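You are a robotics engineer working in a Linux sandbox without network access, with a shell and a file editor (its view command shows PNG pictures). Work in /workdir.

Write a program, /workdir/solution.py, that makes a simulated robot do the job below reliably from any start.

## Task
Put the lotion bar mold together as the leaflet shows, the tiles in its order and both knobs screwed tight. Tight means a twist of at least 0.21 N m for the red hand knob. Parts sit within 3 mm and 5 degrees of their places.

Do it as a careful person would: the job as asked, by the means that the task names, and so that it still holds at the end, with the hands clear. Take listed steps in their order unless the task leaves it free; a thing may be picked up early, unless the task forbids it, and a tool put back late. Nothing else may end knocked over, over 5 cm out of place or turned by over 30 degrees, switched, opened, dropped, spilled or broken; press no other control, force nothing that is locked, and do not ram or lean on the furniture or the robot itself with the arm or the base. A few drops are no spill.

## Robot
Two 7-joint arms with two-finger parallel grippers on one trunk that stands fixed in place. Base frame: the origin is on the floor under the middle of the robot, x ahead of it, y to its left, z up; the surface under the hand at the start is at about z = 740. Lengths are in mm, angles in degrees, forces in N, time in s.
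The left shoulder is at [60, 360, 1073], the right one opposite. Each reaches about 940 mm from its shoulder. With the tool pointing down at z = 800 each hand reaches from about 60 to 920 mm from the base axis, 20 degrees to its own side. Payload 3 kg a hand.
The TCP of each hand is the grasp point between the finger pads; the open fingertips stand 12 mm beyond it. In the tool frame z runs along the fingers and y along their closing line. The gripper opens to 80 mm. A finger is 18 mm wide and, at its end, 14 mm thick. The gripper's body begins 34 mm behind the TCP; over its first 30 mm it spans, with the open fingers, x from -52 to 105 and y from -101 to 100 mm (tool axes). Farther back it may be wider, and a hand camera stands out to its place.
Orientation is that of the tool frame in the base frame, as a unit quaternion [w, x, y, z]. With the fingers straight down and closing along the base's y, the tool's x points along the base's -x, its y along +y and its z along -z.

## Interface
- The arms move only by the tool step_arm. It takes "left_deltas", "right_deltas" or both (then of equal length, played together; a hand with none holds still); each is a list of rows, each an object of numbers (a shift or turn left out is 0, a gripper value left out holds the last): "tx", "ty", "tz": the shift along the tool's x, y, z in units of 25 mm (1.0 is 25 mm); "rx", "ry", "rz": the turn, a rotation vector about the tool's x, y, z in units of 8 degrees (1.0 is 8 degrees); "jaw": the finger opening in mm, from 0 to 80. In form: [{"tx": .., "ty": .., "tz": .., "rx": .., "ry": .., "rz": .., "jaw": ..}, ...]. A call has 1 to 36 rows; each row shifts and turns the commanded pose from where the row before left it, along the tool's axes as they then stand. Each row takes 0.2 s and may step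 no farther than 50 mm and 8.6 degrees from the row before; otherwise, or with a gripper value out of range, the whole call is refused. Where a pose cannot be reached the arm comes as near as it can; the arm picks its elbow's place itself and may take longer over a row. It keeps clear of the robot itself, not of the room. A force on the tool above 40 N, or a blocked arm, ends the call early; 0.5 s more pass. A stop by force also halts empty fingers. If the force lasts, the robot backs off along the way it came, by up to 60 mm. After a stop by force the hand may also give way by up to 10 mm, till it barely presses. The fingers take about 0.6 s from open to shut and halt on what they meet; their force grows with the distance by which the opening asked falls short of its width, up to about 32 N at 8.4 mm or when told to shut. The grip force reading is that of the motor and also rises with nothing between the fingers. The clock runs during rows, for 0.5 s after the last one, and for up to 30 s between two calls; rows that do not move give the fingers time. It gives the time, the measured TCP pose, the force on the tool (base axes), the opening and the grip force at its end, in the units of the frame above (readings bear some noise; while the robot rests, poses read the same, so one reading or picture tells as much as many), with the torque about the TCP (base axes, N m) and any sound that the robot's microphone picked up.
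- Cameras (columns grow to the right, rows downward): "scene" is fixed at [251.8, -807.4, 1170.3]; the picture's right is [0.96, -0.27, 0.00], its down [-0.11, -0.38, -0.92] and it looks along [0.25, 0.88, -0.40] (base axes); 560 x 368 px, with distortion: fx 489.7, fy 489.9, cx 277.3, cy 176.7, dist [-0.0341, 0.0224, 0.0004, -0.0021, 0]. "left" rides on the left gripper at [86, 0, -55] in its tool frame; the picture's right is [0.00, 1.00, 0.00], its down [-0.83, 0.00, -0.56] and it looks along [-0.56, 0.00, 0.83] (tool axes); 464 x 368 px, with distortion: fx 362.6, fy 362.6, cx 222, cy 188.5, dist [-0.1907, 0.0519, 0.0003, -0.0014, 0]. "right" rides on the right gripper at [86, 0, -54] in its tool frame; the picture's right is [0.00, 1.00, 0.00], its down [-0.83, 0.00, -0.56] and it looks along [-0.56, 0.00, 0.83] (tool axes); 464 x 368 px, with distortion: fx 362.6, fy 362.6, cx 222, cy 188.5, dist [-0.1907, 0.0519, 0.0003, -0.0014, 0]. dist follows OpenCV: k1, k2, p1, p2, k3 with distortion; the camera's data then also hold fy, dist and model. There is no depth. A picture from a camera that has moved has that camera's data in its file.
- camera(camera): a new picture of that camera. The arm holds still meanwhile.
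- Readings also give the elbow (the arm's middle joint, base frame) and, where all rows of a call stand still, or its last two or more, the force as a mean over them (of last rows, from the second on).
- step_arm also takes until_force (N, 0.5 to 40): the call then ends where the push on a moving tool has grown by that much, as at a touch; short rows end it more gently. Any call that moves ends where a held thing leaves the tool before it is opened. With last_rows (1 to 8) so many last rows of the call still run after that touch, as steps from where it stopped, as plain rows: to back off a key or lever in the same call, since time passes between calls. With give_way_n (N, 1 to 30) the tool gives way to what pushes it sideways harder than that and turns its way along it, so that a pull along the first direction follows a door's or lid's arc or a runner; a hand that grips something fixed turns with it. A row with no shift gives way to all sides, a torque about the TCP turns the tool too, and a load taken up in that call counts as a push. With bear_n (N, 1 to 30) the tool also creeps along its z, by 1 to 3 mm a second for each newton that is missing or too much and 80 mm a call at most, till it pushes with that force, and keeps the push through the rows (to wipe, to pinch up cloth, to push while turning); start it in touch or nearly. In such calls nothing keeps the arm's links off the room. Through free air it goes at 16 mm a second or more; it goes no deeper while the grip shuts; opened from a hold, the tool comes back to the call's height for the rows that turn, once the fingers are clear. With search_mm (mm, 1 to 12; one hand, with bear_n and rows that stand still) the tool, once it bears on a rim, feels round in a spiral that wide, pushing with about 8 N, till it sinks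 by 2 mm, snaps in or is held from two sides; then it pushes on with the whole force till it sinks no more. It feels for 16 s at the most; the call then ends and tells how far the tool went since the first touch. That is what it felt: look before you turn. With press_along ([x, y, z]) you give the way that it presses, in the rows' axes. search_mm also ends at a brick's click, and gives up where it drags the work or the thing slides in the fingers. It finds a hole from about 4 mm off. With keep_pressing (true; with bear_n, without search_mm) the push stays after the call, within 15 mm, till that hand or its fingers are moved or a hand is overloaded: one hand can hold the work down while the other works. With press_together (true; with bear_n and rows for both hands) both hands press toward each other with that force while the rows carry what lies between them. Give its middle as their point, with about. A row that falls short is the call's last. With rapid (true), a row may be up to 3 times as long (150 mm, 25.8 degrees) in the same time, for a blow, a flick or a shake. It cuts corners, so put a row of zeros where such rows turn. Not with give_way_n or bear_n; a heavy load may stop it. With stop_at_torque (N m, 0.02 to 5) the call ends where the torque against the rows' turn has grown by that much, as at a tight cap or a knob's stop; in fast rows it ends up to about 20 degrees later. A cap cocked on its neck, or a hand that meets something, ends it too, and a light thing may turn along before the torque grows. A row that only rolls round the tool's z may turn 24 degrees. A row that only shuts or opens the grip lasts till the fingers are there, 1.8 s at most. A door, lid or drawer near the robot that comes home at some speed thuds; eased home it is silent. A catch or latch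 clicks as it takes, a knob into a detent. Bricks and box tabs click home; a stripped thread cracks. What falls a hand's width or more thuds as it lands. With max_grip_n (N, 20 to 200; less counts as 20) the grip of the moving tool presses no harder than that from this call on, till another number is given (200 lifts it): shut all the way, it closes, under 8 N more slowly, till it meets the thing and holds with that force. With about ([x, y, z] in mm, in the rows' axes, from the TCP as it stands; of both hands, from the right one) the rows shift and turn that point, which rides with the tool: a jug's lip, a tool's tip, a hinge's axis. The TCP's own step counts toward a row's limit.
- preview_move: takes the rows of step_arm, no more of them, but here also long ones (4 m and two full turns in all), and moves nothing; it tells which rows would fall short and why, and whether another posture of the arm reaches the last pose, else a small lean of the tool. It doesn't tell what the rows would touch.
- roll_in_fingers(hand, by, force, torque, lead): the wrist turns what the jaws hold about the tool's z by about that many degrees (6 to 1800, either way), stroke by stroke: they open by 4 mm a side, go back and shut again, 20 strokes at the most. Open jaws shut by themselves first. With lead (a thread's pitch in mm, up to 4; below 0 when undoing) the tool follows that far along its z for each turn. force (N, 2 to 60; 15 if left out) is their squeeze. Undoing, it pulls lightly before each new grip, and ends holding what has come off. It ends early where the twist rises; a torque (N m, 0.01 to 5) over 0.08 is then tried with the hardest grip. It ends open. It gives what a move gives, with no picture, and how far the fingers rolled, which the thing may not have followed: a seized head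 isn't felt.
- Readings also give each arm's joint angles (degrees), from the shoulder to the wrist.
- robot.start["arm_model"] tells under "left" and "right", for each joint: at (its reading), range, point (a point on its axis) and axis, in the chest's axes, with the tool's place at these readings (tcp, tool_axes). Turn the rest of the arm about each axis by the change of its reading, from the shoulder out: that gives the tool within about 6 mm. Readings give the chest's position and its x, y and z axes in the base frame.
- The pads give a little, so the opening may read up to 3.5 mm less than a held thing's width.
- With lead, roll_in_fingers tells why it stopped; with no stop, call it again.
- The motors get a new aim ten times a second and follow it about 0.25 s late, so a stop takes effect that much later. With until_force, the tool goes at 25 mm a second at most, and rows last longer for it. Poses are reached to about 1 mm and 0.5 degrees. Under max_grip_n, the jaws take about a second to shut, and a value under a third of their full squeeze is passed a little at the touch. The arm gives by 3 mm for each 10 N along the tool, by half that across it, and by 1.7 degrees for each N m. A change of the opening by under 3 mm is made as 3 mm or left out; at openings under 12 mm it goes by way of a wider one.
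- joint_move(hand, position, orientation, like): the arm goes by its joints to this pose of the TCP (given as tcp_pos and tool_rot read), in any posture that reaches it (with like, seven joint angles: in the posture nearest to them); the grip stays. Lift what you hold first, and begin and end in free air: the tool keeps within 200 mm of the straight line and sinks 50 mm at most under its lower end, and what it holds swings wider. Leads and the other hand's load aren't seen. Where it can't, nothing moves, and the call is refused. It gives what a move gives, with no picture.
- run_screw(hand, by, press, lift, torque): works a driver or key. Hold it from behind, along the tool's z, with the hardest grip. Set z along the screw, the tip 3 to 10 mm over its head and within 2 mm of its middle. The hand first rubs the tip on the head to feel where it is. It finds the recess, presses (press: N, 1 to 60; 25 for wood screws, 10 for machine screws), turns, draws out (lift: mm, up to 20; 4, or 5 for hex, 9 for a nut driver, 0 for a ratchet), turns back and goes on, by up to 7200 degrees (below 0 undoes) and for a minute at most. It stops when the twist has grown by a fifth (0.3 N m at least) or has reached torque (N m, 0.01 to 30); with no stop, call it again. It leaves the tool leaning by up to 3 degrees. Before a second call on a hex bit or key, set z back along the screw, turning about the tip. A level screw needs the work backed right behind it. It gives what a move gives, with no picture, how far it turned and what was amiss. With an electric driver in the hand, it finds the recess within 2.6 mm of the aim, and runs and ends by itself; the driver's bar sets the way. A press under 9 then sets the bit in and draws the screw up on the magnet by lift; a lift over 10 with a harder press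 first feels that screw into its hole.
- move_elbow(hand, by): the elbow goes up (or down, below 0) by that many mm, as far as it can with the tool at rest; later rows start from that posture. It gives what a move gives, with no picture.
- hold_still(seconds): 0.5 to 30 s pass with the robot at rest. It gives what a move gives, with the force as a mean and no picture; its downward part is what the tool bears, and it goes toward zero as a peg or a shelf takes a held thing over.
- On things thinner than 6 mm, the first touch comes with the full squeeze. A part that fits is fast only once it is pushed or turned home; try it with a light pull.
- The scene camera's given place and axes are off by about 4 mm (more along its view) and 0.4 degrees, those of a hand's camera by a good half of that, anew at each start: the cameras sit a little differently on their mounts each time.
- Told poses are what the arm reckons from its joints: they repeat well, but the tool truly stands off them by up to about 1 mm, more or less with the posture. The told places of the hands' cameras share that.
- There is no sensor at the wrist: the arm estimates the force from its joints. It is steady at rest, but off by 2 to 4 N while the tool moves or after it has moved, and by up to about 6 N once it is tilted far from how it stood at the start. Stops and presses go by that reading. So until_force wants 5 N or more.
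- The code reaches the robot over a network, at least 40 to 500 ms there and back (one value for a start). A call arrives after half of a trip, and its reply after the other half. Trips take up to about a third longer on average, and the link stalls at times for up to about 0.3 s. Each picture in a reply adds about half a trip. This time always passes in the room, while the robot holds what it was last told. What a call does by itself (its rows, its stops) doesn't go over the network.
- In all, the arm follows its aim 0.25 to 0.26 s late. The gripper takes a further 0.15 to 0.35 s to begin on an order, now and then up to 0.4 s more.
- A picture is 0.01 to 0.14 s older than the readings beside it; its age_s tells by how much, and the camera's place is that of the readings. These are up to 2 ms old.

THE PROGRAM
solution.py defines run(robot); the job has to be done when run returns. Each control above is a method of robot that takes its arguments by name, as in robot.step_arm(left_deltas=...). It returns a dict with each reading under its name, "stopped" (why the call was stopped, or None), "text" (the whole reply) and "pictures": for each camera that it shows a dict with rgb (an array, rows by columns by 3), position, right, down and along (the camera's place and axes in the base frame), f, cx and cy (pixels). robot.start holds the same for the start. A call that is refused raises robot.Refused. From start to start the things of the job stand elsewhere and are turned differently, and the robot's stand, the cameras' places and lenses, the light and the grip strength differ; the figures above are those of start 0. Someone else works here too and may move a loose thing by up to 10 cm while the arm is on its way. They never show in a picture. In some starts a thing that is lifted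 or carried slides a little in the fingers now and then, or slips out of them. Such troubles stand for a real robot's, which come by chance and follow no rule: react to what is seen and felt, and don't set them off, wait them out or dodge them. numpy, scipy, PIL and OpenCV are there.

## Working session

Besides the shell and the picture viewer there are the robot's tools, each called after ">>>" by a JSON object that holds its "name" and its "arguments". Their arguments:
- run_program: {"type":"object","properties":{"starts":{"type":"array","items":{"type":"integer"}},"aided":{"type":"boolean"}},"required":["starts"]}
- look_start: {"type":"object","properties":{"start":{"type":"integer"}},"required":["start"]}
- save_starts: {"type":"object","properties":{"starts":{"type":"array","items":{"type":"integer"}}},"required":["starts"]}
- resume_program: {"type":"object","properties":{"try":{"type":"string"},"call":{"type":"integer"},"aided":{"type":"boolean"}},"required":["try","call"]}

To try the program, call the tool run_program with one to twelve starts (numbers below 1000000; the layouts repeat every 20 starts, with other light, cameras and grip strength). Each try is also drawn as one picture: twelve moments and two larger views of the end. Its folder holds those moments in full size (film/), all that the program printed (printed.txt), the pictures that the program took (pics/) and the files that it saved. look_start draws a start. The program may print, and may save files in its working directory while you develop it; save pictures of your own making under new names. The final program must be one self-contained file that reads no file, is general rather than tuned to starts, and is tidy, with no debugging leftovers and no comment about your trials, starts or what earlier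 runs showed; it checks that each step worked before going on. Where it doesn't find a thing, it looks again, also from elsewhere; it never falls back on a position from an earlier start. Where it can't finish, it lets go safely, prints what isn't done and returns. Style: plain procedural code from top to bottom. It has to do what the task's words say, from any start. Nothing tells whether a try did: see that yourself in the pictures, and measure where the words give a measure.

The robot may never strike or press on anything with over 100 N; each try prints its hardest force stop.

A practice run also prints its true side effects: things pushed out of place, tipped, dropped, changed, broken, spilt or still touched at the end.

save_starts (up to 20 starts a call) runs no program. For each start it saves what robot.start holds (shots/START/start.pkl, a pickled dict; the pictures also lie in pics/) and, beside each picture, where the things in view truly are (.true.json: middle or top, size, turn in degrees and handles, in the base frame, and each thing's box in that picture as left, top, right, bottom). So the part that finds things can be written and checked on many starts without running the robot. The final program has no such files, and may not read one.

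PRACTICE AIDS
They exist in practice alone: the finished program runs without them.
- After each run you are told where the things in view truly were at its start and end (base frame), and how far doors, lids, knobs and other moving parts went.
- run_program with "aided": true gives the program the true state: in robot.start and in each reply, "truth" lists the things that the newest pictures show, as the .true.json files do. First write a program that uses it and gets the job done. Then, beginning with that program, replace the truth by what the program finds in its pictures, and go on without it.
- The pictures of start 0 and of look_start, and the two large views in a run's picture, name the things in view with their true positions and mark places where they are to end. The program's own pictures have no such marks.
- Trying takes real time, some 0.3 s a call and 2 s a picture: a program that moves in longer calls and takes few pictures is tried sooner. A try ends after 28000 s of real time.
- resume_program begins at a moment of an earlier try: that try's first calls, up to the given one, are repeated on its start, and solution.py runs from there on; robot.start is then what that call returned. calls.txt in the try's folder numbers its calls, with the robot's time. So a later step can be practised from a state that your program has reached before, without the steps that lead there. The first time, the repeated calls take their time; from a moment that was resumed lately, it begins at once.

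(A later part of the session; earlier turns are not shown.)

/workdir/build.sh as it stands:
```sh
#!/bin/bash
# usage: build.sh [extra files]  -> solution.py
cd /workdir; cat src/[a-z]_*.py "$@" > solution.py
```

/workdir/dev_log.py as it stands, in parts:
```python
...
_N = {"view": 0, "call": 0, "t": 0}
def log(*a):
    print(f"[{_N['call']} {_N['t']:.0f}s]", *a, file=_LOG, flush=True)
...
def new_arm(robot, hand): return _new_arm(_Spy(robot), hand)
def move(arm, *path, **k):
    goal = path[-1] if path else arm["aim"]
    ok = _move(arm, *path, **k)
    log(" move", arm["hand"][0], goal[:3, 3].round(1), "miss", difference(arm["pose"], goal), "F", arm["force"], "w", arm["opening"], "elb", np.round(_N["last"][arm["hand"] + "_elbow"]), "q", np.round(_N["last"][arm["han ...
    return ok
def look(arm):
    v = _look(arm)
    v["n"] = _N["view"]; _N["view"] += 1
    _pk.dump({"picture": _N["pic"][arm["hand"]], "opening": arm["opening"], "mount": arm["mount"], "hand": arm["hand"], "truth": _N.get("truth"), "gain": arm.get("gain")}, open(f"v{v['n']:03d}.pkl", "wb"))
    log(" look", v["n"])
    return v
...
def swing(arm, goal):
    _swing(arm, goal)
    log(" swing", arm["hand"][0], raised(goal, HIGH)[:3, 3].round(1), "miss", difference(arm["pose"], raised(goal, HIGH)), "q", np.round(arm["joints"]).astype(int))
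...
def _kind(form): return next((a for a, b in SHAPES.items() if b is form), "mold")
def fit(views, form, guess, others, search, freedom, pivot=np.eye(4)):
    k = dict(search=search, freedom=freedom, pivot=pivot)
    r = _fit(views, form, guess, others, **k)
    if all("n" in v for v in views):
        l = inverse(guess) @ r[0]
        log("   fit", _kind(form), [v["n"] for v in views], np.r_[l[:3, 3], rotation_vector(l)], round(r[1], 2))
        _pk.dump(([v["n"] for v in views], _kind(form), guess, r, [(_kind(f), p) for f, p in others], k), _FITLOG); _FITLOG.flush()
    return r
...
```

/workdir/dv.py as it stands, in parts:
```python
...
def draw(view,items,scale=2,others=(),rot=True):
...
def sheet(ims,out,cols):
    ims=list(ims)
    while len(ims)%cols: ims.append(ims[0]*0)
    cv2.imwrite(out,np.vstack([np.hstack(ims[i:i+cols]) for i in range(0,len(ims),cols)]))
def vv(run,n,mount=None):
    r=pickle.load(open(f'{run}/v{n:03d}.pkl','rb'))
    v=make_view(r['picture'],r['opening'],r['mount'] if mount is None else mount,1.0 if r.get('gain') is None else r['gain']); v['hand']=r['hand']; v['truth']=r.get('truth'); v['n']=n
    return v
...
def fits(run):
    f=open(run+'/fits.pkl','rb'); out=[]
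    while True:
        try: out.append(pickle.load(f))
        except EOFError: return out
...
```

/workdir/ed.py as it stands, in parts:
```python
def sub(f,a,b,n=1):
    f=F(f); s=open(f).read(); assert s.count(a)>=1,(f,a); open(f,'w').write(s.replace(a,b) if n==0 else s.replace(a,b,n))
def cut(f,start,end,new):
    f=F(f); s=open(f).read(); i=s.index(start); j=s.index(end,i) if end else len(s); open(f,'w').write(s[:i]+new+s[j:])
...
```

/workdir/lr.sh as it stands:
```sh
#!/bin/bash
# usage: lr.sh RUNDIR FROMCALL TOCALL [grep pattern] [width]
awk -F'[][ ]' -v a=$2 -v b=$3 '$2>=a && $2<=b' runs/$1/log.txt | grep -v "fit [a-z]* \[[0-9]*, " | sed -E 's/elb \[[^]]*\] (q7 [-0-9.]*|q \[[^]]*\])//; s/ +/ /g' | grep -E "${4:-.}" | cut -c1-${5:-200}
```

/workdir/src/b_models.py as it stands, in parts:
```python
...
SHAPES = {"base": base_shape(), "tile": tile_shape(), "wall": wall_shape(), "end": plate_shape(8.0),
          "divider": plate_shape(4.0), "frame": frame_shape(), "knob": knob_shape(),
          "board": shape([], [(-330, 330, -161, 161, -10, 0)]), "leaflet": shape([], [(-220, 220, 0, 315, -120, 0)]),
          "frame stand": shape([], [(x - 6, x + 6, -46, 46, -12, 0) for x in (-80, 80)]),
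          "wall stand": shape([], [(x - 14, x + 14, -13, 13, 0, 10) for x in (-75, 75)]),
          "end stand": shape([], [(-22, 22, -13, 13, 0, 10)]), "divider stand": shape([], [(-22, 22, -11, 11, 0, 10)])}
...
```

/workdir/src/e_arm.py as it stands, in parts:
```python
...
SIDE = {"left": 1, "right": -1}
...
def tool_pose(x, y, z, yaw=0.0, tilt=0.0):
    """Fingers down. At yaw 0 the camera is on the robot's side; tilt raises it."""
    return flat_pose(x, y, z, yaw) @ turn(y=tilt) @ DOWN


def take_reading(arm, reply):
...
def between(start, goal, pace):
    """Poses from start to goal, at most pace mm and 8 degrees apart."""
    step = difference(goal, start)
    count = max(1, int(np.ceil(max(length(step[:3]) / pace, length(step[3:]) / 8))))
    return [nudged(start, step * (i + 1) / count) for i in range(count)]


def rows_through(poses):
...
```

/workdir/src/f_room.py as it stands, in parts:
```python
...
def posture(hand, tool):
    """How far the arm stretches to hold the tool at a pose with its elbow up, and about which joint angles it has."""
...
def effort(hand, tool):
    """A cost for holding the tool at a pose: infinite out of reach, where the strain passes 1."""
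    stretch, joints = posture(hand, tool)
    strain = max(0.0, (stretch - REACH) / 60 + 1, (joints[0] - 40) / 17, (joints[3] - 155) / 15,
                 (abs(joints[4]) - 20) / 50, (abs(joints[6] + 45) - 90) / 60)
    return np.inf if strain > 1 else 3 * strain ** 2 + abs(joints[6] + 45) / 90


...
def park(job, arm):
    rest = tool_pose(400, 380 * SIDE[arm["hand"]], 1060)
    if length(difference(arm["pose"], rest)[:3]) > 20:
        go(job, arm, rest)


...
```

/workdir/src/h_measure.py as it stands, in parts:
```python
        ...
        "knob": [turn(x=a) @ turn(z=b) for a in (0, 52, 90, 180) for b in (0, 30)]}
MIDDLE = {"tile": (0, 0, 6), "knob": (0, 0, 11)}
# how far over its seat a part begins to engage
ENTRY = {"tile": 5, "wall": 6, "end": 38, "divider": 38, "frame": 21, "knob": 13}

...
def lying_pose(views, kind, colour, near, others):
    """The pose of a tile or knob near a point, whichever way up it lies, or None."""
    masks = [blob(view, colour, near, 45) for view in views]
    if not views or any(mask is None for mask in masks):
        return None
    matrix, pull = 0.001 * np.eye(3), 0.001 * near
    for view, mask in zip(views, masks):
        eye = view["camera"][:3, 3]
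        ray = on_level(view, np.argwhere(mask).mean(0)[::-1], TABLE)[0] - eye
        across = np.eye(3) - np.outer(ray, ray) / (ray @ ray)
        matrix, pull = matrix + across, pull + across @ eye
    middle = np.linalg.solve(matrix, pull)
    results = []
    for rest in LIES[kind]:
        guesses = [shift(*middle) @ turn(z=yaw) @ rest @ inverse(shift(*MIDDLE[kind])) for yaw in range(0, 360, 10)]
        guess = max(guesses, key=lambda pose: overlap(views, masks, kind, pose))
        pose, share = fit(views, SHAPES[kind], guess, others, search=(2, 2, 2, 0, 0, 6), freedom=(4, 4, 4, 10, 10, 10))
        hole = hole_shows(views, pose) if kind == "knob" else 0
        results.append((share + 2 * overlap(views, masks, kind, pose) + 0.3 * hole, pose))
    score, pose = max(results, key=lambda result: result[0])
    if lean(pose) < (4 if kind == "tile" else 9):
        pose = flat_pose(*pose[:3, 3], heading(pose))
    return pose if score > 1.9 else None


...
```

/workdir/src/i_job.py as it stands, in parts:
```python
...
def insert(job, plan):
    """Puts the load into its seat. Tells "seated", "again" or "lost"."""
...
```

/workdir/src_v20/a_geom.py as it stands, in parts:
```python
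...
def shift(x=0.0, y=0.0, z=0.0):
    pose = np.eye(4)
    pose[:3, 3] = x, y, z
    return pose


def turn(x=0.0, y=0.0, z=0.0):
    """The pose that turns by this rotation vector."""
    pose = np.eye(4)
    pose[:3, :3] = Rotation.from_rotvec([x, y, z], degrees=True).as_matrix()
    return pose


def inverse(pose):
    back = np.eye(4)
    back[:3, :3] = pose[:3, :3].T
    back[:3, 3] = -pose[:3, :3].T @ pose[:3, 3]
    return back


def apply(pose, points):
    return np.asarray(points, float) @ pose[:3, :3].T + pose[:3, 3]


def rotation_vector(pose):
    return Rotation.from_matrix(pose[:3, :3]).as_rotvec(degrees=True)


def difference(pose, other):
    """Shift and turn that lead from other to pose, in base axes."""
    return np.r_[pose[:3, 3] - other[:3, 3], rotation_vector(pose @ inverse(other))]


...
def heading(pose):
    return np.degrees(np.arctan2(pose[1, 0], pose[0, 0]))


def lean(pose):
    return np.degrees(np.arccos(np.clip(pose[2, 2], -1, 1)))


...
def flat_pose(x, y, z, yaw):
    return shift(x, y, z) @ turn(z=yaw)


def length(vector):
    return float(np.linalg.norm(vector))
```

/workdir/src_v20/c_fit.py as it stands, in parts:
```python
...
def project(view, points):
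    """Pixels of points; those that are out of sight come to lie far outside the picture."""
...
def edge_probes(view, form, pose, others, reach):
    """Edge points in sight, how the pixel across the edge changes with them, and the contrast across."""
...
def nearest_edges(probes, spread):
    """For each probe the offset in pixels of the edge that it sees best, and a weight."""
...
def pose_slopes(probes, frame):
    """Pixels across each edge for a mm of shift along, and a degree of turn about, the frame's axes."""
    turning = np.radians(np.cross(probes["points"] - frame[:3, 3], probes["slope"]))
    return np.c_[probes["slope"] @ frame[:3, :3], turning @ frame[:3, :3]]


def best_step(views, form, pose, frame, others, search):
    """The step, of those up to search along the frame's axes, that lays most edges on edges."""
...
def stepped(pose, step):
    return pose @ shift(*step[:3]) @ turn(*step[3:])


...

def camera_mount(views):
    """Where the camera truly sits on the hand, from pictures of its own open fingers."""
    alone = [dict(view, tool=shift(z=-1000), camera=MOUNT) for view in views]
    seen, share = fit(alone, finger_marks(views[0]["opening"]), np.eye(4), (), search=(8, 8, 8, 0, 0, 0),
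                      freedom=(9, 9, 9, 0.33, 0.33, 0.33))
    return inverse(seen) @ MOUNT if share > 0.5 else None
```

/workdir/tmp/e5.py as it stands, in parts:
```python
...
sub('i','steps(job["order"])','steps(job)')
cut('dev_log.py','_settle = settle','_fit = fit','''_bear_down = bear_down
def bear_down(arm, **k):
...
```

View /workdir/tmp/a.png

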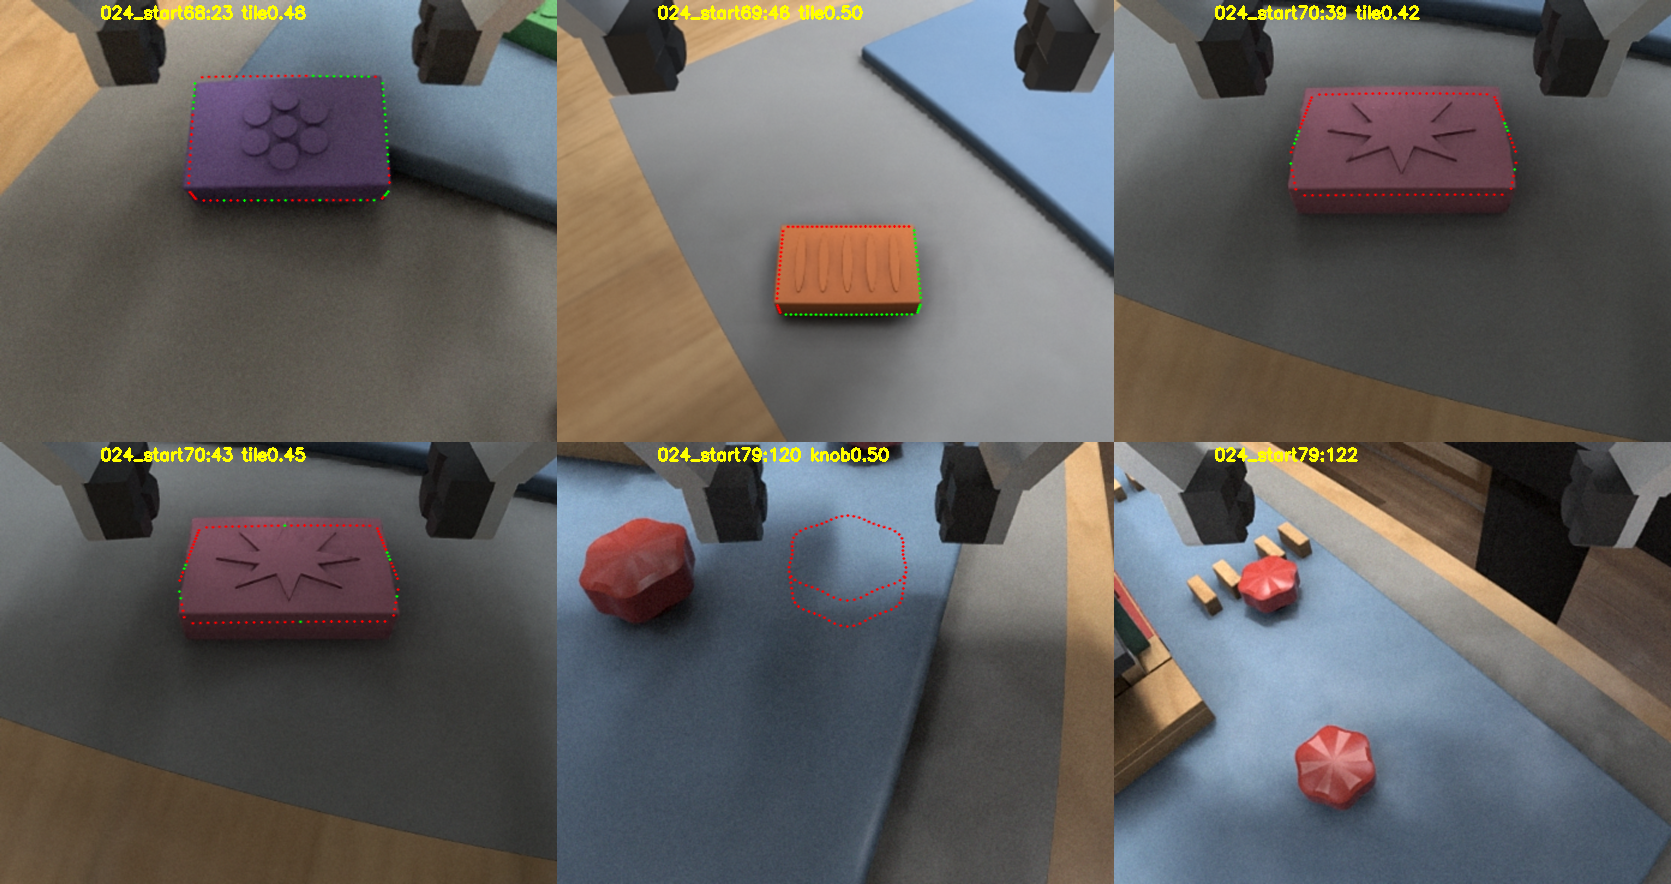

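```bash
cd /workdir && cat dv.py | head -60; cat > tmp/t1.py <<'E'
import sys; sys.path.insert(0,'/workdir')
from dv import *
def S(p): return f"{p[:3,3].round(1)} h{heading(p):.1f} l{lean(p):.1f}"
for r,sets in (('024_start77',([44],[45],[46],[47],[44,45],[46,47],[44,45,46,47])),('024_start69',([44],[45],[46],[44,45])),('024_start70',([36],[37],[38],[39],[36,37],[38,39])),('024_start68',([20],[21],[22],[23],[20,21],[22,23]))):
    r='runs/'+r
    g=[p for ns,k,g,(p,s),o,kw in fits(r) if ns==[sets[2][0]]][0]
    print(r,S(g))
    for ns in sets:
        vs=[vv(r,n) for n in ns]
        best=max((fit(vs,SHAPES['tile'],g0,(),(3,3,5,0,0,2),(5,5,5,f,f,5)) for g0,f in ((g,4),(flat_pose(*g[:3,3],heading(g)),0.3))),key=lambda x:x[1])
        print('  ',ns,S(best[0]),round(best[1],2))
E
python tmp/t1.py
```

```text
import glob,pickle,json,sys,time
for f in sorted(glob.glob('/workdir/src/[a-z]_*.py')): exec(compile(open(f).read(),f,'exec'))
np.set_printoptions(suppress=True,linewidth=200,precision=2)
def lv(run,n,mount=None):
    r=pickle.load(open(f'{run}/{n}.pkl','rb')); h,p=list(r['pictures'].items())[0]
    return make_view(p,r['read'][h+'_width'] if 'read' in r else 80,MOUNT if mount is None else mount)
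def draw(view,items,scale=2,others=(),rot=True):
    im=cv2.resize(view['rgb'].astype(np.uint8)[:,:,::-1],None,fx=scale,fy=scale,interpolation=cv2.INTER_CUBIC)
    for i,(form,pose) in enumerate(items):
        pr=edge_probes(view,form,pose,[o for j,o in enumerate(items) if j!=i]+list(others),3)
        if not len(pr['points']): continue
        off,w=nearest_edges(pr,1.5)
        for p,o,ww in zip(pr['pixels'],off,w):
            q=(p+0.5)*scale-0.5
            cv2.circle(im,(int(q[0]*16),int(q[1]*16)),14,(0,255,0) if abs(o)<0.8 and ww>0.2 else (0,0,255),-1,cv2.LINE_AA,4)
    return cv2.rotate(im,cv2.ROTATE_180) if rot else im
def sheet(ims,out,cols):
    ims=list(ims)
    while len(ims)%cols: ims.append(ims[0]*0)
    cv2.imwrite(out,np.vstack([np.hstack(ims[i:i+cols]) for i in range(0,len(ims),cols)]))
def vv(run,n,mount=None):
    r=pickle.load(open(f'{run}/v{n:03d}.pkl','rb'))
    v=make_view(r['picture'],r['opening'],r['mount'] if mount is None else mount,1.0 if r.get('gain') is None else r['gain']); v['hand']=r['hand']; v['truth']=r.get('truth'); v['n']=n
    return v
def survey_views(run):
    out=[]
    for ns in ((0,1,2,3),(4,5,6,7)):
        raw=[vv(run,n) for n in ns]; m=camera_mount(raw); g=white_balance(raw)
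        for n in ns:
            r=pickle.load(open(f'{run}/v{n:03d}.pkl','rb')); v=make_view(r['picture'],r['opening'],m,g); v['gain']=g; out.append(v)
    return out
def truth(s):
    T={}
    for f in glob.glob(f'/workdir/shots/{s%20}/pics/*.true.json'):
        d=json.load(open(f))
        for t in (d if isinstance(d,list) else d['things']):
            if t['centre'] not in [u['centre'] for u in T.get(t['name'],[])]: T.setdefault(t['name'],[]).append(t)
    return T
def srun(s): return f'/workdir/runs/{"008" if s<30 else "009"}_start{s}'
def fits(run):
    f=open(run+'/fits.pkl','rb'); out=[]
    while True:
        try: out.append(pickle.load(f))
        except EOFError: return out
def form_of(k): return SHAPES[k]
def state(run,call): return pickle.load(open(f'{run}/state{call:04d}.pkl','rb'))[1]
runs/024_start77 [587.7 356.6 737.7] h170.2 l0.0
   [44] [587.8 358.9 740.4] h170.2 l0.5 1.0
   [45] [588.4 357.  738.2] h170.5 l1.5 0.95
   [46] [587.3 359.1 741.4] h170.1 l0.4 1.0
   [47] [587.6 358.7 741.2] h170.3 l0.3 1.0
   [44, 45] [588.1 357.4 738.7] h170.6 l0.9 0.77
   [46, 47] [587.6 359.  741.4] h170.5 l0.7 1.0
   [44, 45, 46, 47] [587.5 358.5 741. ] h170.2 l0.0 0.68
runs/024_start69 [547.7 436.4 738.5] h55.8 l0.0
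   [44] [547.7 435.5 738.5] h55.8 l1.4 0.96
   [45] [547.1 437.3 740.8] h55.9 l0.1 1.0
   [46] [547.1 437.5 741.6] h55.9 l0.2 1.0
   [44, 45] [547.5 436.7 739.8] h55.8 l0.0 0.78
runs/024_start70 [628.9 380.9 739.3] h14.9 l19.0
   [36] [628.6 383.2 740.8] h15.0 l0.0 0.98
   [37] [628.5 382.2 740.9] h14.8 l0.0 0.99
   [38] [628.4 382.6 741.4] h14.9 l0.0 1.0
   [39] [628.8 382.7 740.5] h15.0 l0.0 1.0
   [36, 37] [628.6 380.8 739.6] h15.0 l19.1 0.71
   [38, 39] [628.7 382.5 740.4] h15.0 l0.0 0.92
runs/024_start68 [641.3 427.4 747.2] h-157.8 l23.1
   [20] [639.9 426.6 746.2] h-157.7 l23.5 0.94
   [21] [642.2 427.3 746.3] h-158.1 l23.2 0.83
   [22] [641.3 427.1 746.7] h-157.8 l23.8 0.67
   [23] [640.7 428.9 747.4] h-156.9 l23.1 0.79
   [20, 21] [641.  428.2 748.1] h-157.4 l23.9 0.71
   [22, 23] [640.8 428.1 746.7] h-156.7 l22.9 0.63
```

```bash
cd /workdir && cp -r src src_v24 && cat ed.py && python - <<'E'
from ed import *
cut('c','def fit(views','def camera_mount','''def fit(views, form, guess, others, search, freedom, pivot=np.eye(4), slack=0.01):
    """The pose near guess at which the shape's edges lie on the pictures' edges, and the share that do.

    search and freedom are three shifts and three turns along the axes of pivot, a pose on the
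    shape: how far to look, and how far the pose is likely to be from the guess. slack is how far
    each camera is likely to be from its told place; the pose is the one that the last view shows.
    """
    frame, back, drifts = guess @ pivot, inverse(pivot), np.zeros((len(views), 3))
    stiffness = 1 / np.r_[freedom, [slack] * drifts.size] ** 2
    if search is not None:
        frame = stepped(frame, best_step(views, form, guess, frame, others, np.array(search, float)))
    for spread in (3.0, 2.2, 1.6, 1.2, 1.0, 1.0):
        local = inverse(guess @ pivot) @ frame
        matrix, pull = np.diag(stiffness), -stiffness * np.r_[local[:3, 3], rotation_vector(local), drifts.ravel()]
        hits = []
        for view, drift, own in zip(views, drifts, np.eye(len(views))):
            probes = edge_probes(view, form, shift(*drift) @ frame @ back, others, int(2 * spread) + 1)
            offset, weight = nearest_edges(probes, spread)
            hits += list((np.abs(offset) < 1.0) & (weight > 0.3))
            weight = 0.1 * weight / (1 + (2 * offset / spread) ** 2) ** 2
            slopes = np.c_[pose_slopes(probes, shift(*drift) @ frame), np.kron(own, probes["slope"])]
            matrix = matrix + slopes.T @ (slopes * weight[:, None])
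            pull = pull + slopes.T @ (weight * offset)
        if len(hits) < 12:
            return guess, 0.0
        step = np.linalg.solve(matrix, pull)
        frame, drifts = stepped(frame, step[:6]), drifts + step[6:].reshape(-1, 3)
    return shift(*drifts[-1]) @ frame @ back, float(np.mean(hits))


''')
sub('h','''        pose, share = fit(views, SHAPES[kind], guess, others, search=(2, 2, 2, 0, 0, 6), freedom=(4, 4, 4, 10, 10, 10))''',
'''        pose, share = fit(views, SHAPES[kind], guess, others, (2, 2, 2, 0, 0, 6), (4, 4, 4, 10, 10, 10), slack=SLACK)''')
sub('h','''MIDDLE = {"tile": (0, 0, 6), "knob": (0, 0, 11)}
''','''MIDDLE = {"tile": (0, 0, 6), "knob": (0, 0, 11)}
SLACK = 0.8
''')
sub('dev_log.py','''pivot=np.eye(4)):
    k = dict(search=search, freedom=freedom, pivot=pivot)''','''pivot=np.eye(4), slack=0.01):
    k = dict(search=search, freedom=freedom, pivot=pivot, slack=slack)''')
E
cat > t_inspect.py <<'E'
"""re-runs all logged inspections of runs offline"""
from dv import *
import re,dv
def S(p): return "None" if p is None else f"{p[:3,3].round(1)} h{heading(p):.1f} l{lean(p):.1f}"
for run in sys.argv[1:]:
    looks=[]; out=[]
    for l in open(run+'/log.txt'):
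        m=re.search(r'\] +look (\d+)',l)
        if m: looks.append(int(m[1]))
        m=re.search(r'INSPECT +(\w+) (\w+) <\[(.*?)\] h(\S+) l(\S+)> -> True',l)
        if m:
            p=np.array(m[3].split(),float); vs=[vv(run,n) for n in looks[-2:]]
            r=lying_pose(vs,m[2],m[1],p+(0,0,6),[])
            d=(r[:3,3]-p) if r is not None else None
            out.append(f"{m[1][:3]} z{r[2,3]:.1f} l{lean(r):.0f}"+(f"(was z{p[2]} l{m[5]} v{looks[-1]})" if length(d)>2 or abs(lean(r)-float(m[5]))>2 else "") if r is not None else f"NONE v{looks[-1]}")
    print(run[-7:],"; ".join(out),flush=True)
E
(python t_inspect.py runs/024_start{68,69,70,71,72,73} > tmp/o1 & python t_inspect.py runs/024_start{74,75,76,77,78,79} > tmp/o2; wait); cat tmp/o1 tmp/o2
```

```text
def sub(f,a,b,n=1):
    f=F(f); s=open(f).read(); assert s.count(a)>=1,(f,a); open(f,'w').write(s.replace(a,b) if n==0 else s.replace(a,b,n))
def cut(f,start,end,new):
    f=F(f); s=open(f).read(); i=s.index(start); j=s.index(end,i) if end else len(s); open(f,'w').write(s[:i]+new+s[j:])
def F(f):
    import glob
    return glob.glob(f'/workdir/src/{f}_*.py')[0] if len(f)==1 else f
start68 yel z751.1 l0; pur z747.3 l25; pur z747.1 l22; gre z750.5 l0; pin z752.6 l0; ora z740.6 l0
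start69 yel z750.8 l0; pur z750.2 l0; gre z750.3 l0; pin z740.4 l0; ora z738.7 l0; ora z739.4 l0; red z751.3 l0; red z750.5 l0
start70 yel z751.5 l0; pur z750.3 l0; gre z750.2 l0; pin z740.6 l0(was z739.2 l19.0 v37); pin z740.8 l0(was z739.7 l19.3 v41); pin z740.7 l0; ora z751.0 l19; red z750.6 l0; red z757.4 l90; red z750.0 l0
start71 yel z751.0 l0; pur z751.1 l0; gre z750.4 l0; pin z741.1 l0; ora z750.8 l0; red z750.9 l0; red z751.0 l0
start72 yel z750.9 l0; pur z740.8 l0; gre z750.5 l0; pin z752.2 l0; ora z750.6 l0; red z750.4 l0; red z751.0 l0
start73 yel z750.2 l0; pur z749.2 l0; gre z749.9 l0; pin z740.8 l0; ora z749.7 l0; red z750.0 l0; red z749.4 l0
start74 yel z751.0 l0; pur z751.1 l0; gre z751.3 l0; pin z751.4 l0; ora z740.9 l0; red z751.1 l0; red z750.6 l0
start75 yel z750.5 l0; pur z748.7 l15; gre z750.6 l0; pin z740.7 l0; ora z750.5 l0; red z750.6 l0; red z747.8 l49; red z750.3 l0
start76 yel z752.1 l0; pur z751.3 l0; gre z750.6 l0; pin z747.4 l13; ora z741.0 l0; red z748.7 l48; red z751.2 l0; red z751.3 l0
start77 yel z750.7 l0; pur z740.0 l0; gre z750.7 l0; pin z746.3 l13; ora z738.0 l4(was z737.7 l0.0 v45); ora z738.7 l0; ora z738.4 l0; ora z738.8 l0; ora z738.5 l0; ora z738.8 l0; ora z738.8 l0; ora z738.7 l0; ora z738.9 l0
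start78 yel z750.9 l0; pur z740.7 l0; gre z750.8 l0; pin z751.1 l0; ora z750.4 l0; red z750.4 l0; red z757.4 l87; red z750.8 l0
start79 yel z750.8 l0; pur z740.7 l0; gre z750.7 l0; gre z750.4 l0; gre z750.1 l0; pin z751.0 l0; ora z740.5 l0; red z750.6 l0; red z750.3 l0; red z750.4 l0; red z750.5 l0
```

```bash
cd /workdir && grep -n "INSPECT.*orange" runs/024_start70/log.txt; ./lr.sh 024_start70 160 182 "look|INSPECT|CHOOSE|PICK|fit|NOT" 200 | head -20; cat > tmp/t2.py <<'E'
import sys; sys.path.insert(0,'/workdir')
from dv import *
def crop(v,kind,pose,sc=5,half=75):
    c=project(v,apply(pose,[(0,0,6)]))[0].astype(int)
    im=draw(v,[(SHAPES[kind],pose)],sc,rot=False)
    im=cv2.copyMakeBorder(im,*[half*sc]*4,cv2.BORDER_CONSTANT)
    return cv2.rotate(im[c[1]*sc:(c[1]+2*half)*sc,c[0]*sc:(c[0]+2*half)*sc],cv2.ROTATE_180)
ims=[]
for r,ns,p in (('024_start77',(44,45),(588,357,746)),('024_start69',(44,45),(548,436,746)),('024_start70',(50,51),(488,313,756))):
    vs=[vv('runs/'+r,n) for n in ns]
    q=lying_pose(vs,'tile','orange',np.array(p,float),[])
    print(q[:3,3],lean(q))
    for v in vs:
        s=fit([v],SHAPES['tile'],q,(),(2,2,2,0,0,0),(3,3,3,.3,.3,3)); print('  ',s[0][:3,3],s[1])
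        ims.append(crop(v,'tile',s[0],4,70))
sheet(ims[::2]+ims[1::2],'tmp/a.png',3)
E
python tmp/t2.py
```

```text
320:[167 237s] INSPECT  orange tile <[486.8 311.4 750.7] h-78.4 l19.3> -> True (1.0s)
[161 227s] look 50
[163 230s] look 51
[165 234s] look 52
[167 237s] look 53
[167 237s] INSPECT orange tile <[486.8 311.4 750.7] h-78.4 l19.3> -> True (1.0s)
[167 237s] CHOOSE -> PLAN orange tile <[486.8 311.4 750.7] h-78.4 l19.3> left cost 8.3 grip <[ 0. 2. 18.8] h-90.0 l180.0> w54 tilt None seat <[80. 0. 20.] h-90.0 l0.0> (7.7s)
[169 248s] look 54
[169 248s] fit tile [54] [ 0.46 0.61 -0.11 -0.03 0. -0.09] 0.97
[172 251s] look 55
[175 256s] PICK -> held (0.2s)
[177 261s] look 56
[179 263s] look 57
[179 263s] fit mold [57] [ 0.33 0.32 -0.89 -0.01 0.03 0.01] 0.81
[179 263s] fit mold [57] [ 0.15 0.53 -0.5 -0. 0.04 0.03] 0.83
[181 264s] look 58
[181 264s] fit mold [58] [ 0.25 0.2 -0.3 0. 0.02 0.02] 0.84
[181 264s] fit mold [58] [ 0.37 0.01 -0.61 -0. 0.01 0.02] 0.92
[588.16 356.66 737.99] 4.1198231318476966
   [587.89 357.09 738.19] 0.7553191489361702
   [588.32 356.63 738.  ] 0.8404255319148937
[548.1  436.07 738.72] 0.0
   [547.66 436.05 739.18] 0.9680851063829787
   [547.57 437.14 740.  ] 1.0Traceback (most recent call last):
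  File "/workdir/tmp/t2.py", line 12, in <module>
    print(q[:3,3],lean(q))
          ~^^^^^^
TypeError: 'NoneType' object is not subscriptable
```

```bash
cd /workdir && sed -i 's/(50,51),(488/(52,53),(488/' tmp/t2.py && python tmp/t2.py
```

```text
[588.16 356.66 737.99] 4.1198231318476966
   [587.89 357.09 738.19] 0.7553191489361702
   [588.32 356.63 738.  ] 0.8404255319148937
[548.1  436.07 738.72] 0.0
   [547.66 436.05 739.18] 0.9680851063829787
   [547.57 437.14 740.  ] 1.0
[486.69 311.33 750.97] 19.43861417634098
   [487.07 312.05 751.48] 1.0
   [486.68 311.26 751.01] 1.0
```

View /workdir/tmp/a.png

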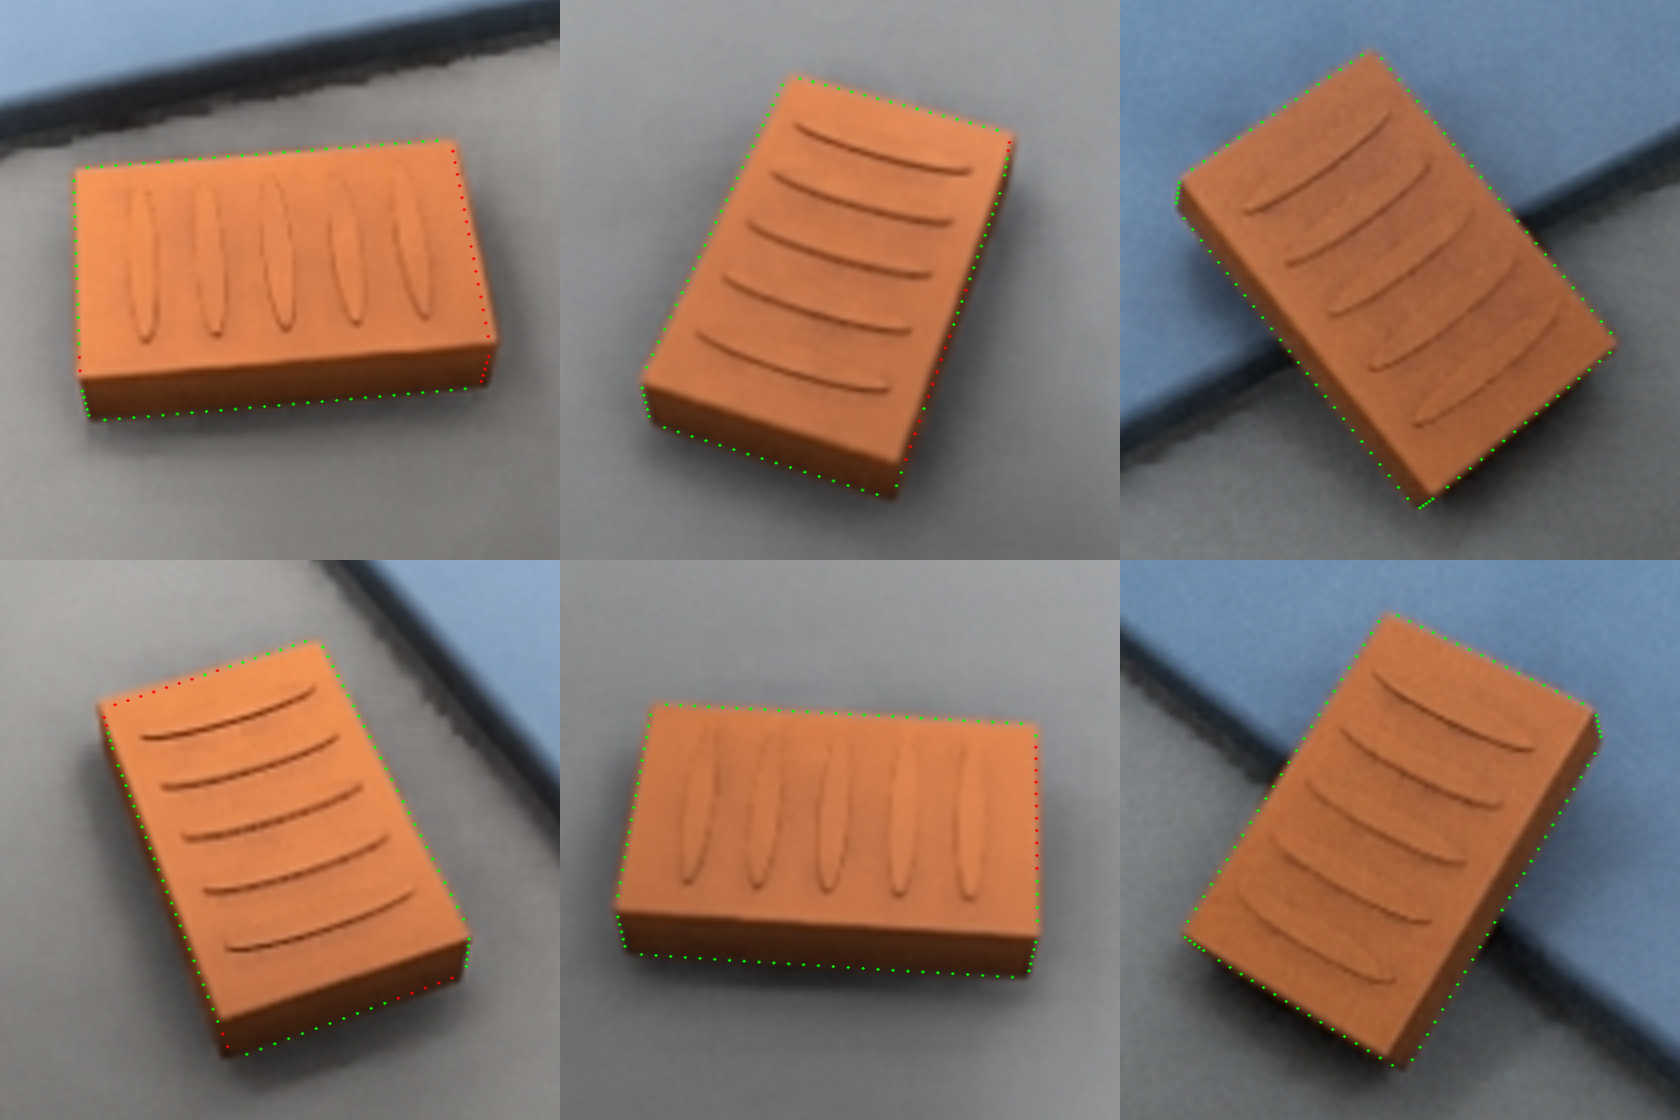

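```bash
cd /workdir && cat show.py | head -20; ./lr.sh 024_start68 326 335 "move|SLIP|REPLY" 200; python - <<'E'
from dv import *
ims=[draw(vv('runs/024_start68',n),[],1.25) for n in (95,96,191)]+[draw(vv('runs/023_start53',n),[],1.25) for n in sorted(int(f[-7:-4]) for f in glob.glob('runs/023_start53/v*.pkl'))[-6:-3]]
sheet(ims,'tmp/a.png',3)
E
grep -c . runs/023_start53/log.txt; grep -n "SLIP\|left the tool" runs/02*/log.txt | cut -c1-140
```

```text
from dv import *
run=sys.argv[1]; cols=int(sys.argv[2]); sc=float(sys.argv[3]); ims=[]
for a in sys.argv[4:]:
    r=run
    if ':' in a: r,a=a.split(':'); r=glob.glob(f'runs/*_start{r}')[-1] if not r.startswith('runs') else r
    im=draw(vv(r,int(a)),[],sc); cv2.putText(im,f'{r[-8:]} {a}',(150,18),0,0.55,(0,255,255),2); ims.append(im)
sheet(ims,'tmp/a.png',cols)
[327 586s] move r [ 448.6 -155.6 849.6] miss [-0.17 -0.39 -0.17 -0. -0. -0.16] F [ 0.9 -1.2 0.7] w 15.3 {'jaw': 15.0, 'rest': 0} 
[328 588s] move r [ 448.8 -154.9 801.5] miss [-0.01 -0.1 0. 0. -0. -0.33] F [ 0.1 -0.8 0.8] w 15.3 {'pace': 15, 'rest': 2} 
[330 591s] move r [ 448.8 -154.8 779.5] miss [-0.06 -0.32 -0.13 0. -0.01 -0.27] F [ 0.2 -0.7 1. ] w 15.3 {'pace': 5, 'until_force': 10} 
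[331 593s] move r [ 448.8 -154.9 779.4] miss [-0.03 -0.16 0.03 0. -0.01 0.35] F [ 0.4 -0.9 1.3] w 4.0 {'jaw': 0, 'rest': 2} 
[332 594s] move r [ 448.8 -155. 804.4] miss [ 0.18 0.12 -0.28 0. -0. 0.17] F [ 0. -0.3 -0.2] w 4.0 {'pace': 8} 
[333 597s] REPLY step_arm {} stopped in row 8 (right hand): the held thing left the tool; the commanded pose is now the measured one | 
[333 597s] move r [507.4 68. 872.3] miss [ -37.22 -143.05 17.72 0.12 0.15 57.56] F [-0.5 -2. 0.5] w 0.0 {} NOT
[334 599s] move r [ 421.3 -202.4 917.8] miss [-0.34 0.35 0.29 0.16 -0.04 0. ] F [ 0.8 -1.7 -0.6] w 0.0 {} 
[335 601s] move r [ 421.1 -202.3 917.9] miss [-0.17 0.07 -0.35 -0.02 -0.08 0. ] F [ 0.3 -1.7 -0.2] w 80.0 {'jaw': 80.0} 
1078
runs/020_start42/log.txt:297:[138 271s]   REPLY step_arm {} stopped in row 5 (left hand): the held thing left the tool; the commanded pose i
runs/020_start42/log.txt:401:[197 381s]   REPLY step_arm {} stopped in row 5 (right hand): the held thing left the tool; the commanded pose 
runs/023_start49/log.txt:551:[303 478s]   REPLY step_arm {} stopped in row 4 (right hand): the held thing left the tool; the commanded pose 
runs/023_start50/log.txt:282:[151 267s]   REPLY step_arm {} stopped in row 4 (left hand): the held thing left the tool; the commanded pose i
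runs/023_start50/log.txt:441:[230 404s]   REPLY step_arm {} stopped in row 5 (right hand): the held thing left the tool; the commanded pose 
runs/023_start53/log.txt:284:[154 281s]   REPLY step_arm {} stopped in row 5 (left hand): the held thing left the tool; the commanded pose i
runs/023_start53/log.txt:628:[365 689s]   REPLY step_arm {} stopped in row 8 (right hand): the held thing left the tool; the commanded pose 
runs/024_start68/log.txt:624:[333 597s]   REPLY step_arm {} stopped in row 8 (right hand): the held thing left the tool; the commanded pose 
runs/024_start71/log.txt:463:[247 492s]   REPLY step_arm {} stopped in row 4 (right hand): the held thing left the tool; the commanded pose 
runs/024_start78/log.txt:581:[307 601s]   REPLY step_arm {} stopped in row 5 (right hand): the held thing left the tool; the commanded pose 
runs/024_start79/log.txt:214:[122 193s]   REPLY step_arm {} stopped in row 6 (left hand): the held thing left the tool; the commanded pose i
```

View /workdir/tmp/a.png

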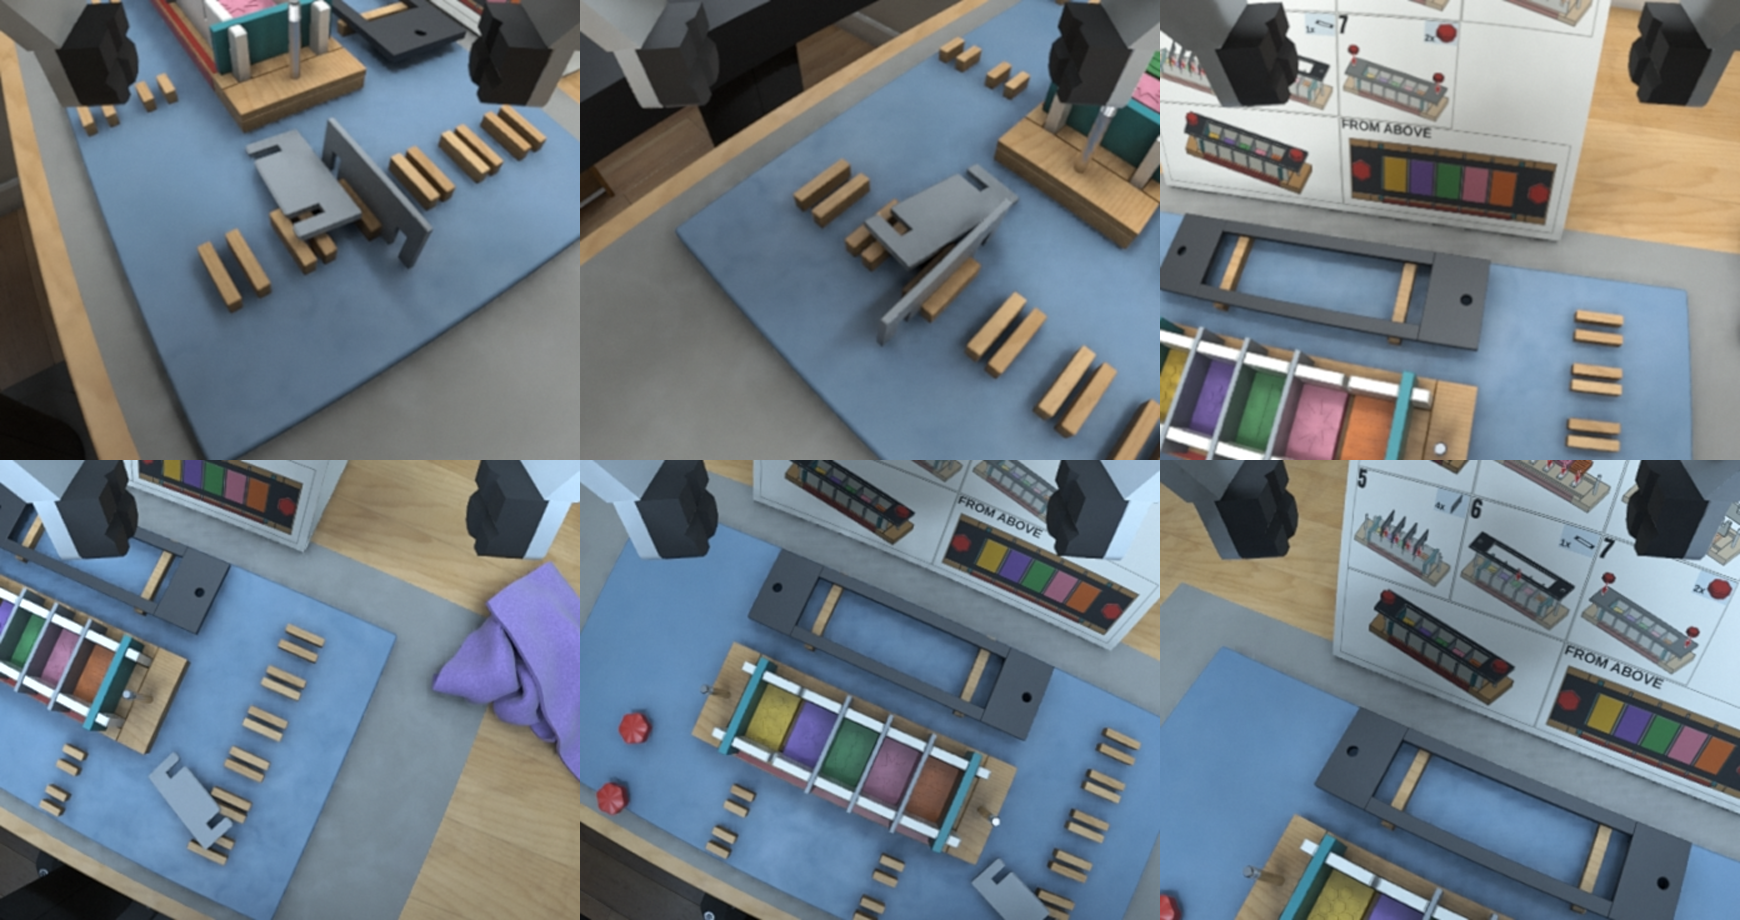

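```bash
cd /workdir
cat > x_hands.py <<'E'

def run(robot):
    job = {"arms": [new_arm(robot, hand) for hand in SIDE], "things": [], "rounds": 0}
    L, R = job["arms"]; rb = L["robot"]
    def jm(arm, goal, **k):
        x, y, z, w = Rotation.from_matrix(goal[:3, :3]).as_quat().tolist()
        try:
            take_reading(arm, rb.joint_move(hand=arm["hand"], position=(goal[:3, 3] - arm["offset"]).tolist(), orientation=[w, x, y, z], **k))
            arm["aim"] = arm["pose"]; log("JM", arm["hand"], difference(arm["pose"], goal), np.round(arm["joints"]), _N["last"][arm["hand"] + "_elbow"])
        except rb.Refused as e: log("refused", e)
    for A, B in ((R, L), (L, R)):
        s = SIDE[A["hand"]]
        park(job, B); park(job, A); move(A, jaw=38)
        for cam in (0, 180):
            G = tool_pose(480, 0, 1000) @ turn(x=90 * s) @ turn(z=cam)
            if G[1, 2] * s > 0: G = tool_pose(480, 0, 1000) @ turn(x=-90 * s) @ turn(z=cam)
            log("G", G[:3, :3].round(1).tolist())
            jm(A, G)
            way = -G[0, 0]
            _pk.dump((A["pose"], rb.camera(camera="scene")["pictures"]["scene"]), open(f"scene_{A['hand']}{cam}.pkl", "wb"))
            yaw = 0 if way > 0 else 180
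            T = tool_pose(480 + 48 * way, -10 * s, 1013, yaw, 30)
            log("effort", effort(B["hand"], T), posture(B["hand"], T))
            swing(B, shift(z=120) @ T); move(B, shift(z=120) @ T); look(B); _pk.dump(A["pose"], open(f"a{_N['view']-1}.pkl", "wb"))
            move(B, shift(z=70) @ T, jaw=15); look(B); _pk.dump(A["pose"], open(f"a{_N['view']-1}.pkl", "wb"))
            log("PREVIEW", rb._r.preview_move(**{B["hand"] + "_deltas": rows_through([B["aim"]] + between(B["aim"], T, 10))})["text"])
            move(B, T, pace=6, until_force=8); look(B); _pk.dump(A["pose"], open(f"a{_N['view']-1}.pkl", "wb")); look(A)
            _pk.dump((A["pose"], rb.camera(camera="scene")["pictures"]["scene"]), open(f"scene2_{A['hand']}{cam}.pkl", "wb"))
            move(B, shift(z=100) @ T)
            park(job, B)
            jm(A, tool_pose(450, 200 * s, 1000), like=posture(A["hand"], tool_pose(450, 200 * s, 1000))[1].tolist())
E
./build.sh dev_log.py x_hands.py
```

```text
(no output)
```

>>> {"name": "run_program", "arguments": {"starts": [68], "aided": true}}

```text
start 68: the program ran to its end; ended at 119 s after 72 calls; force stops 0; side effects: none; picture: runs/025_start68/film.png
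truly, at the start (base frame, mm): mold base middle [511.0, 90.0, 790.0], turned -90.0 degrees; honeycomb tile middle [487.0, 309.0, 756.0], turned -70.0 degrees; flower tile middle [641.0, 431.0, 753.0], turned 111.0 degrees; leaf tile middle [570.0, 315.0, 756.0], turned -13.0 degrees; star tile middle [402.0, 414.0, 756.0], turned 40.0 degrees; stripe tile middle [522.0, 478.0, 746.0], turned -68.0 degrees; long mold wall middle [373.0, 90.0, 772.0], turned -90.0 degrees; long mold wall middle [419.0, 90.0, 772.0], turned -90.0 degrees; mold end middle [621.0, -155.0, 769.0], turned 0.0 degrees; mold divider middle [578.0, -155.0, 769.0], turned 0.0 degrees; mold divider middle [535.0, -155.0, 769.0], turned 0.0 degrees; mold divider middle [492.0, -155.0, 769.0], turned 0.0 degrees; mold divider middle [449.0, -155.0, 769.0], turned 0.0 degrees; mold end middle [406.0, -155.0, 769.0], turned 0.0 degrees; clamp frame middle [625.0, 90.0, 766.0], turned -90.0 degrees; red hand knob middle [405.0, 265.0, 760.0], turned 162.0 degrees
truly, at the end (base frame, mm): mold base middle [511.0, 90.0, 790.0], turned -90.0 degrees; star tile middle [402.0, 414.0, 756.0], turned 40.0 degrees; stripe tile middle [522.0, 478.0, 746.0], turned -68.0 degrees; long mold wall middle [373.0, 90.0, 772.0], turned -90.0 degrees; long mold wall middle [419.0, 90.0, 772.0], turned -90.0 degrees; mold end middle [621.0, -155.0, 769.0], turned 0.0 degrees; mold divider middle [578.0, -155.0, 769.0], turned 0.0 degrees; mold divider middle [535.0, -155.0, 769.0], turned 0.0 degrees; mold divider middle [492.0, -155.0, 769.0], turned 0.0 degrees; mold divider middle [449.0, -155.0, 769.0], turned 0.0 degrees; mold end middle [406.0, -155.0, 769.0], turned 0.0 degrees; clamp frame middle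 [625.0, 90.0, 766.0], turned -90.0 degrees; blue prep board middle [511.0, 90.0, 751.0], turned -90.0 degrees; mold leaflet middle [801.0, 90.0, 873.0], turned -90.0 degrees; guest towel middle [696.0, -402.0, 759.0], its own corners [[640.0, -293.0, 743.0], [624.0, -432.0, 759.0], [586.0, -512.0, 747.0], [715.0, -306.0, 790.0]], 33% lying open
```

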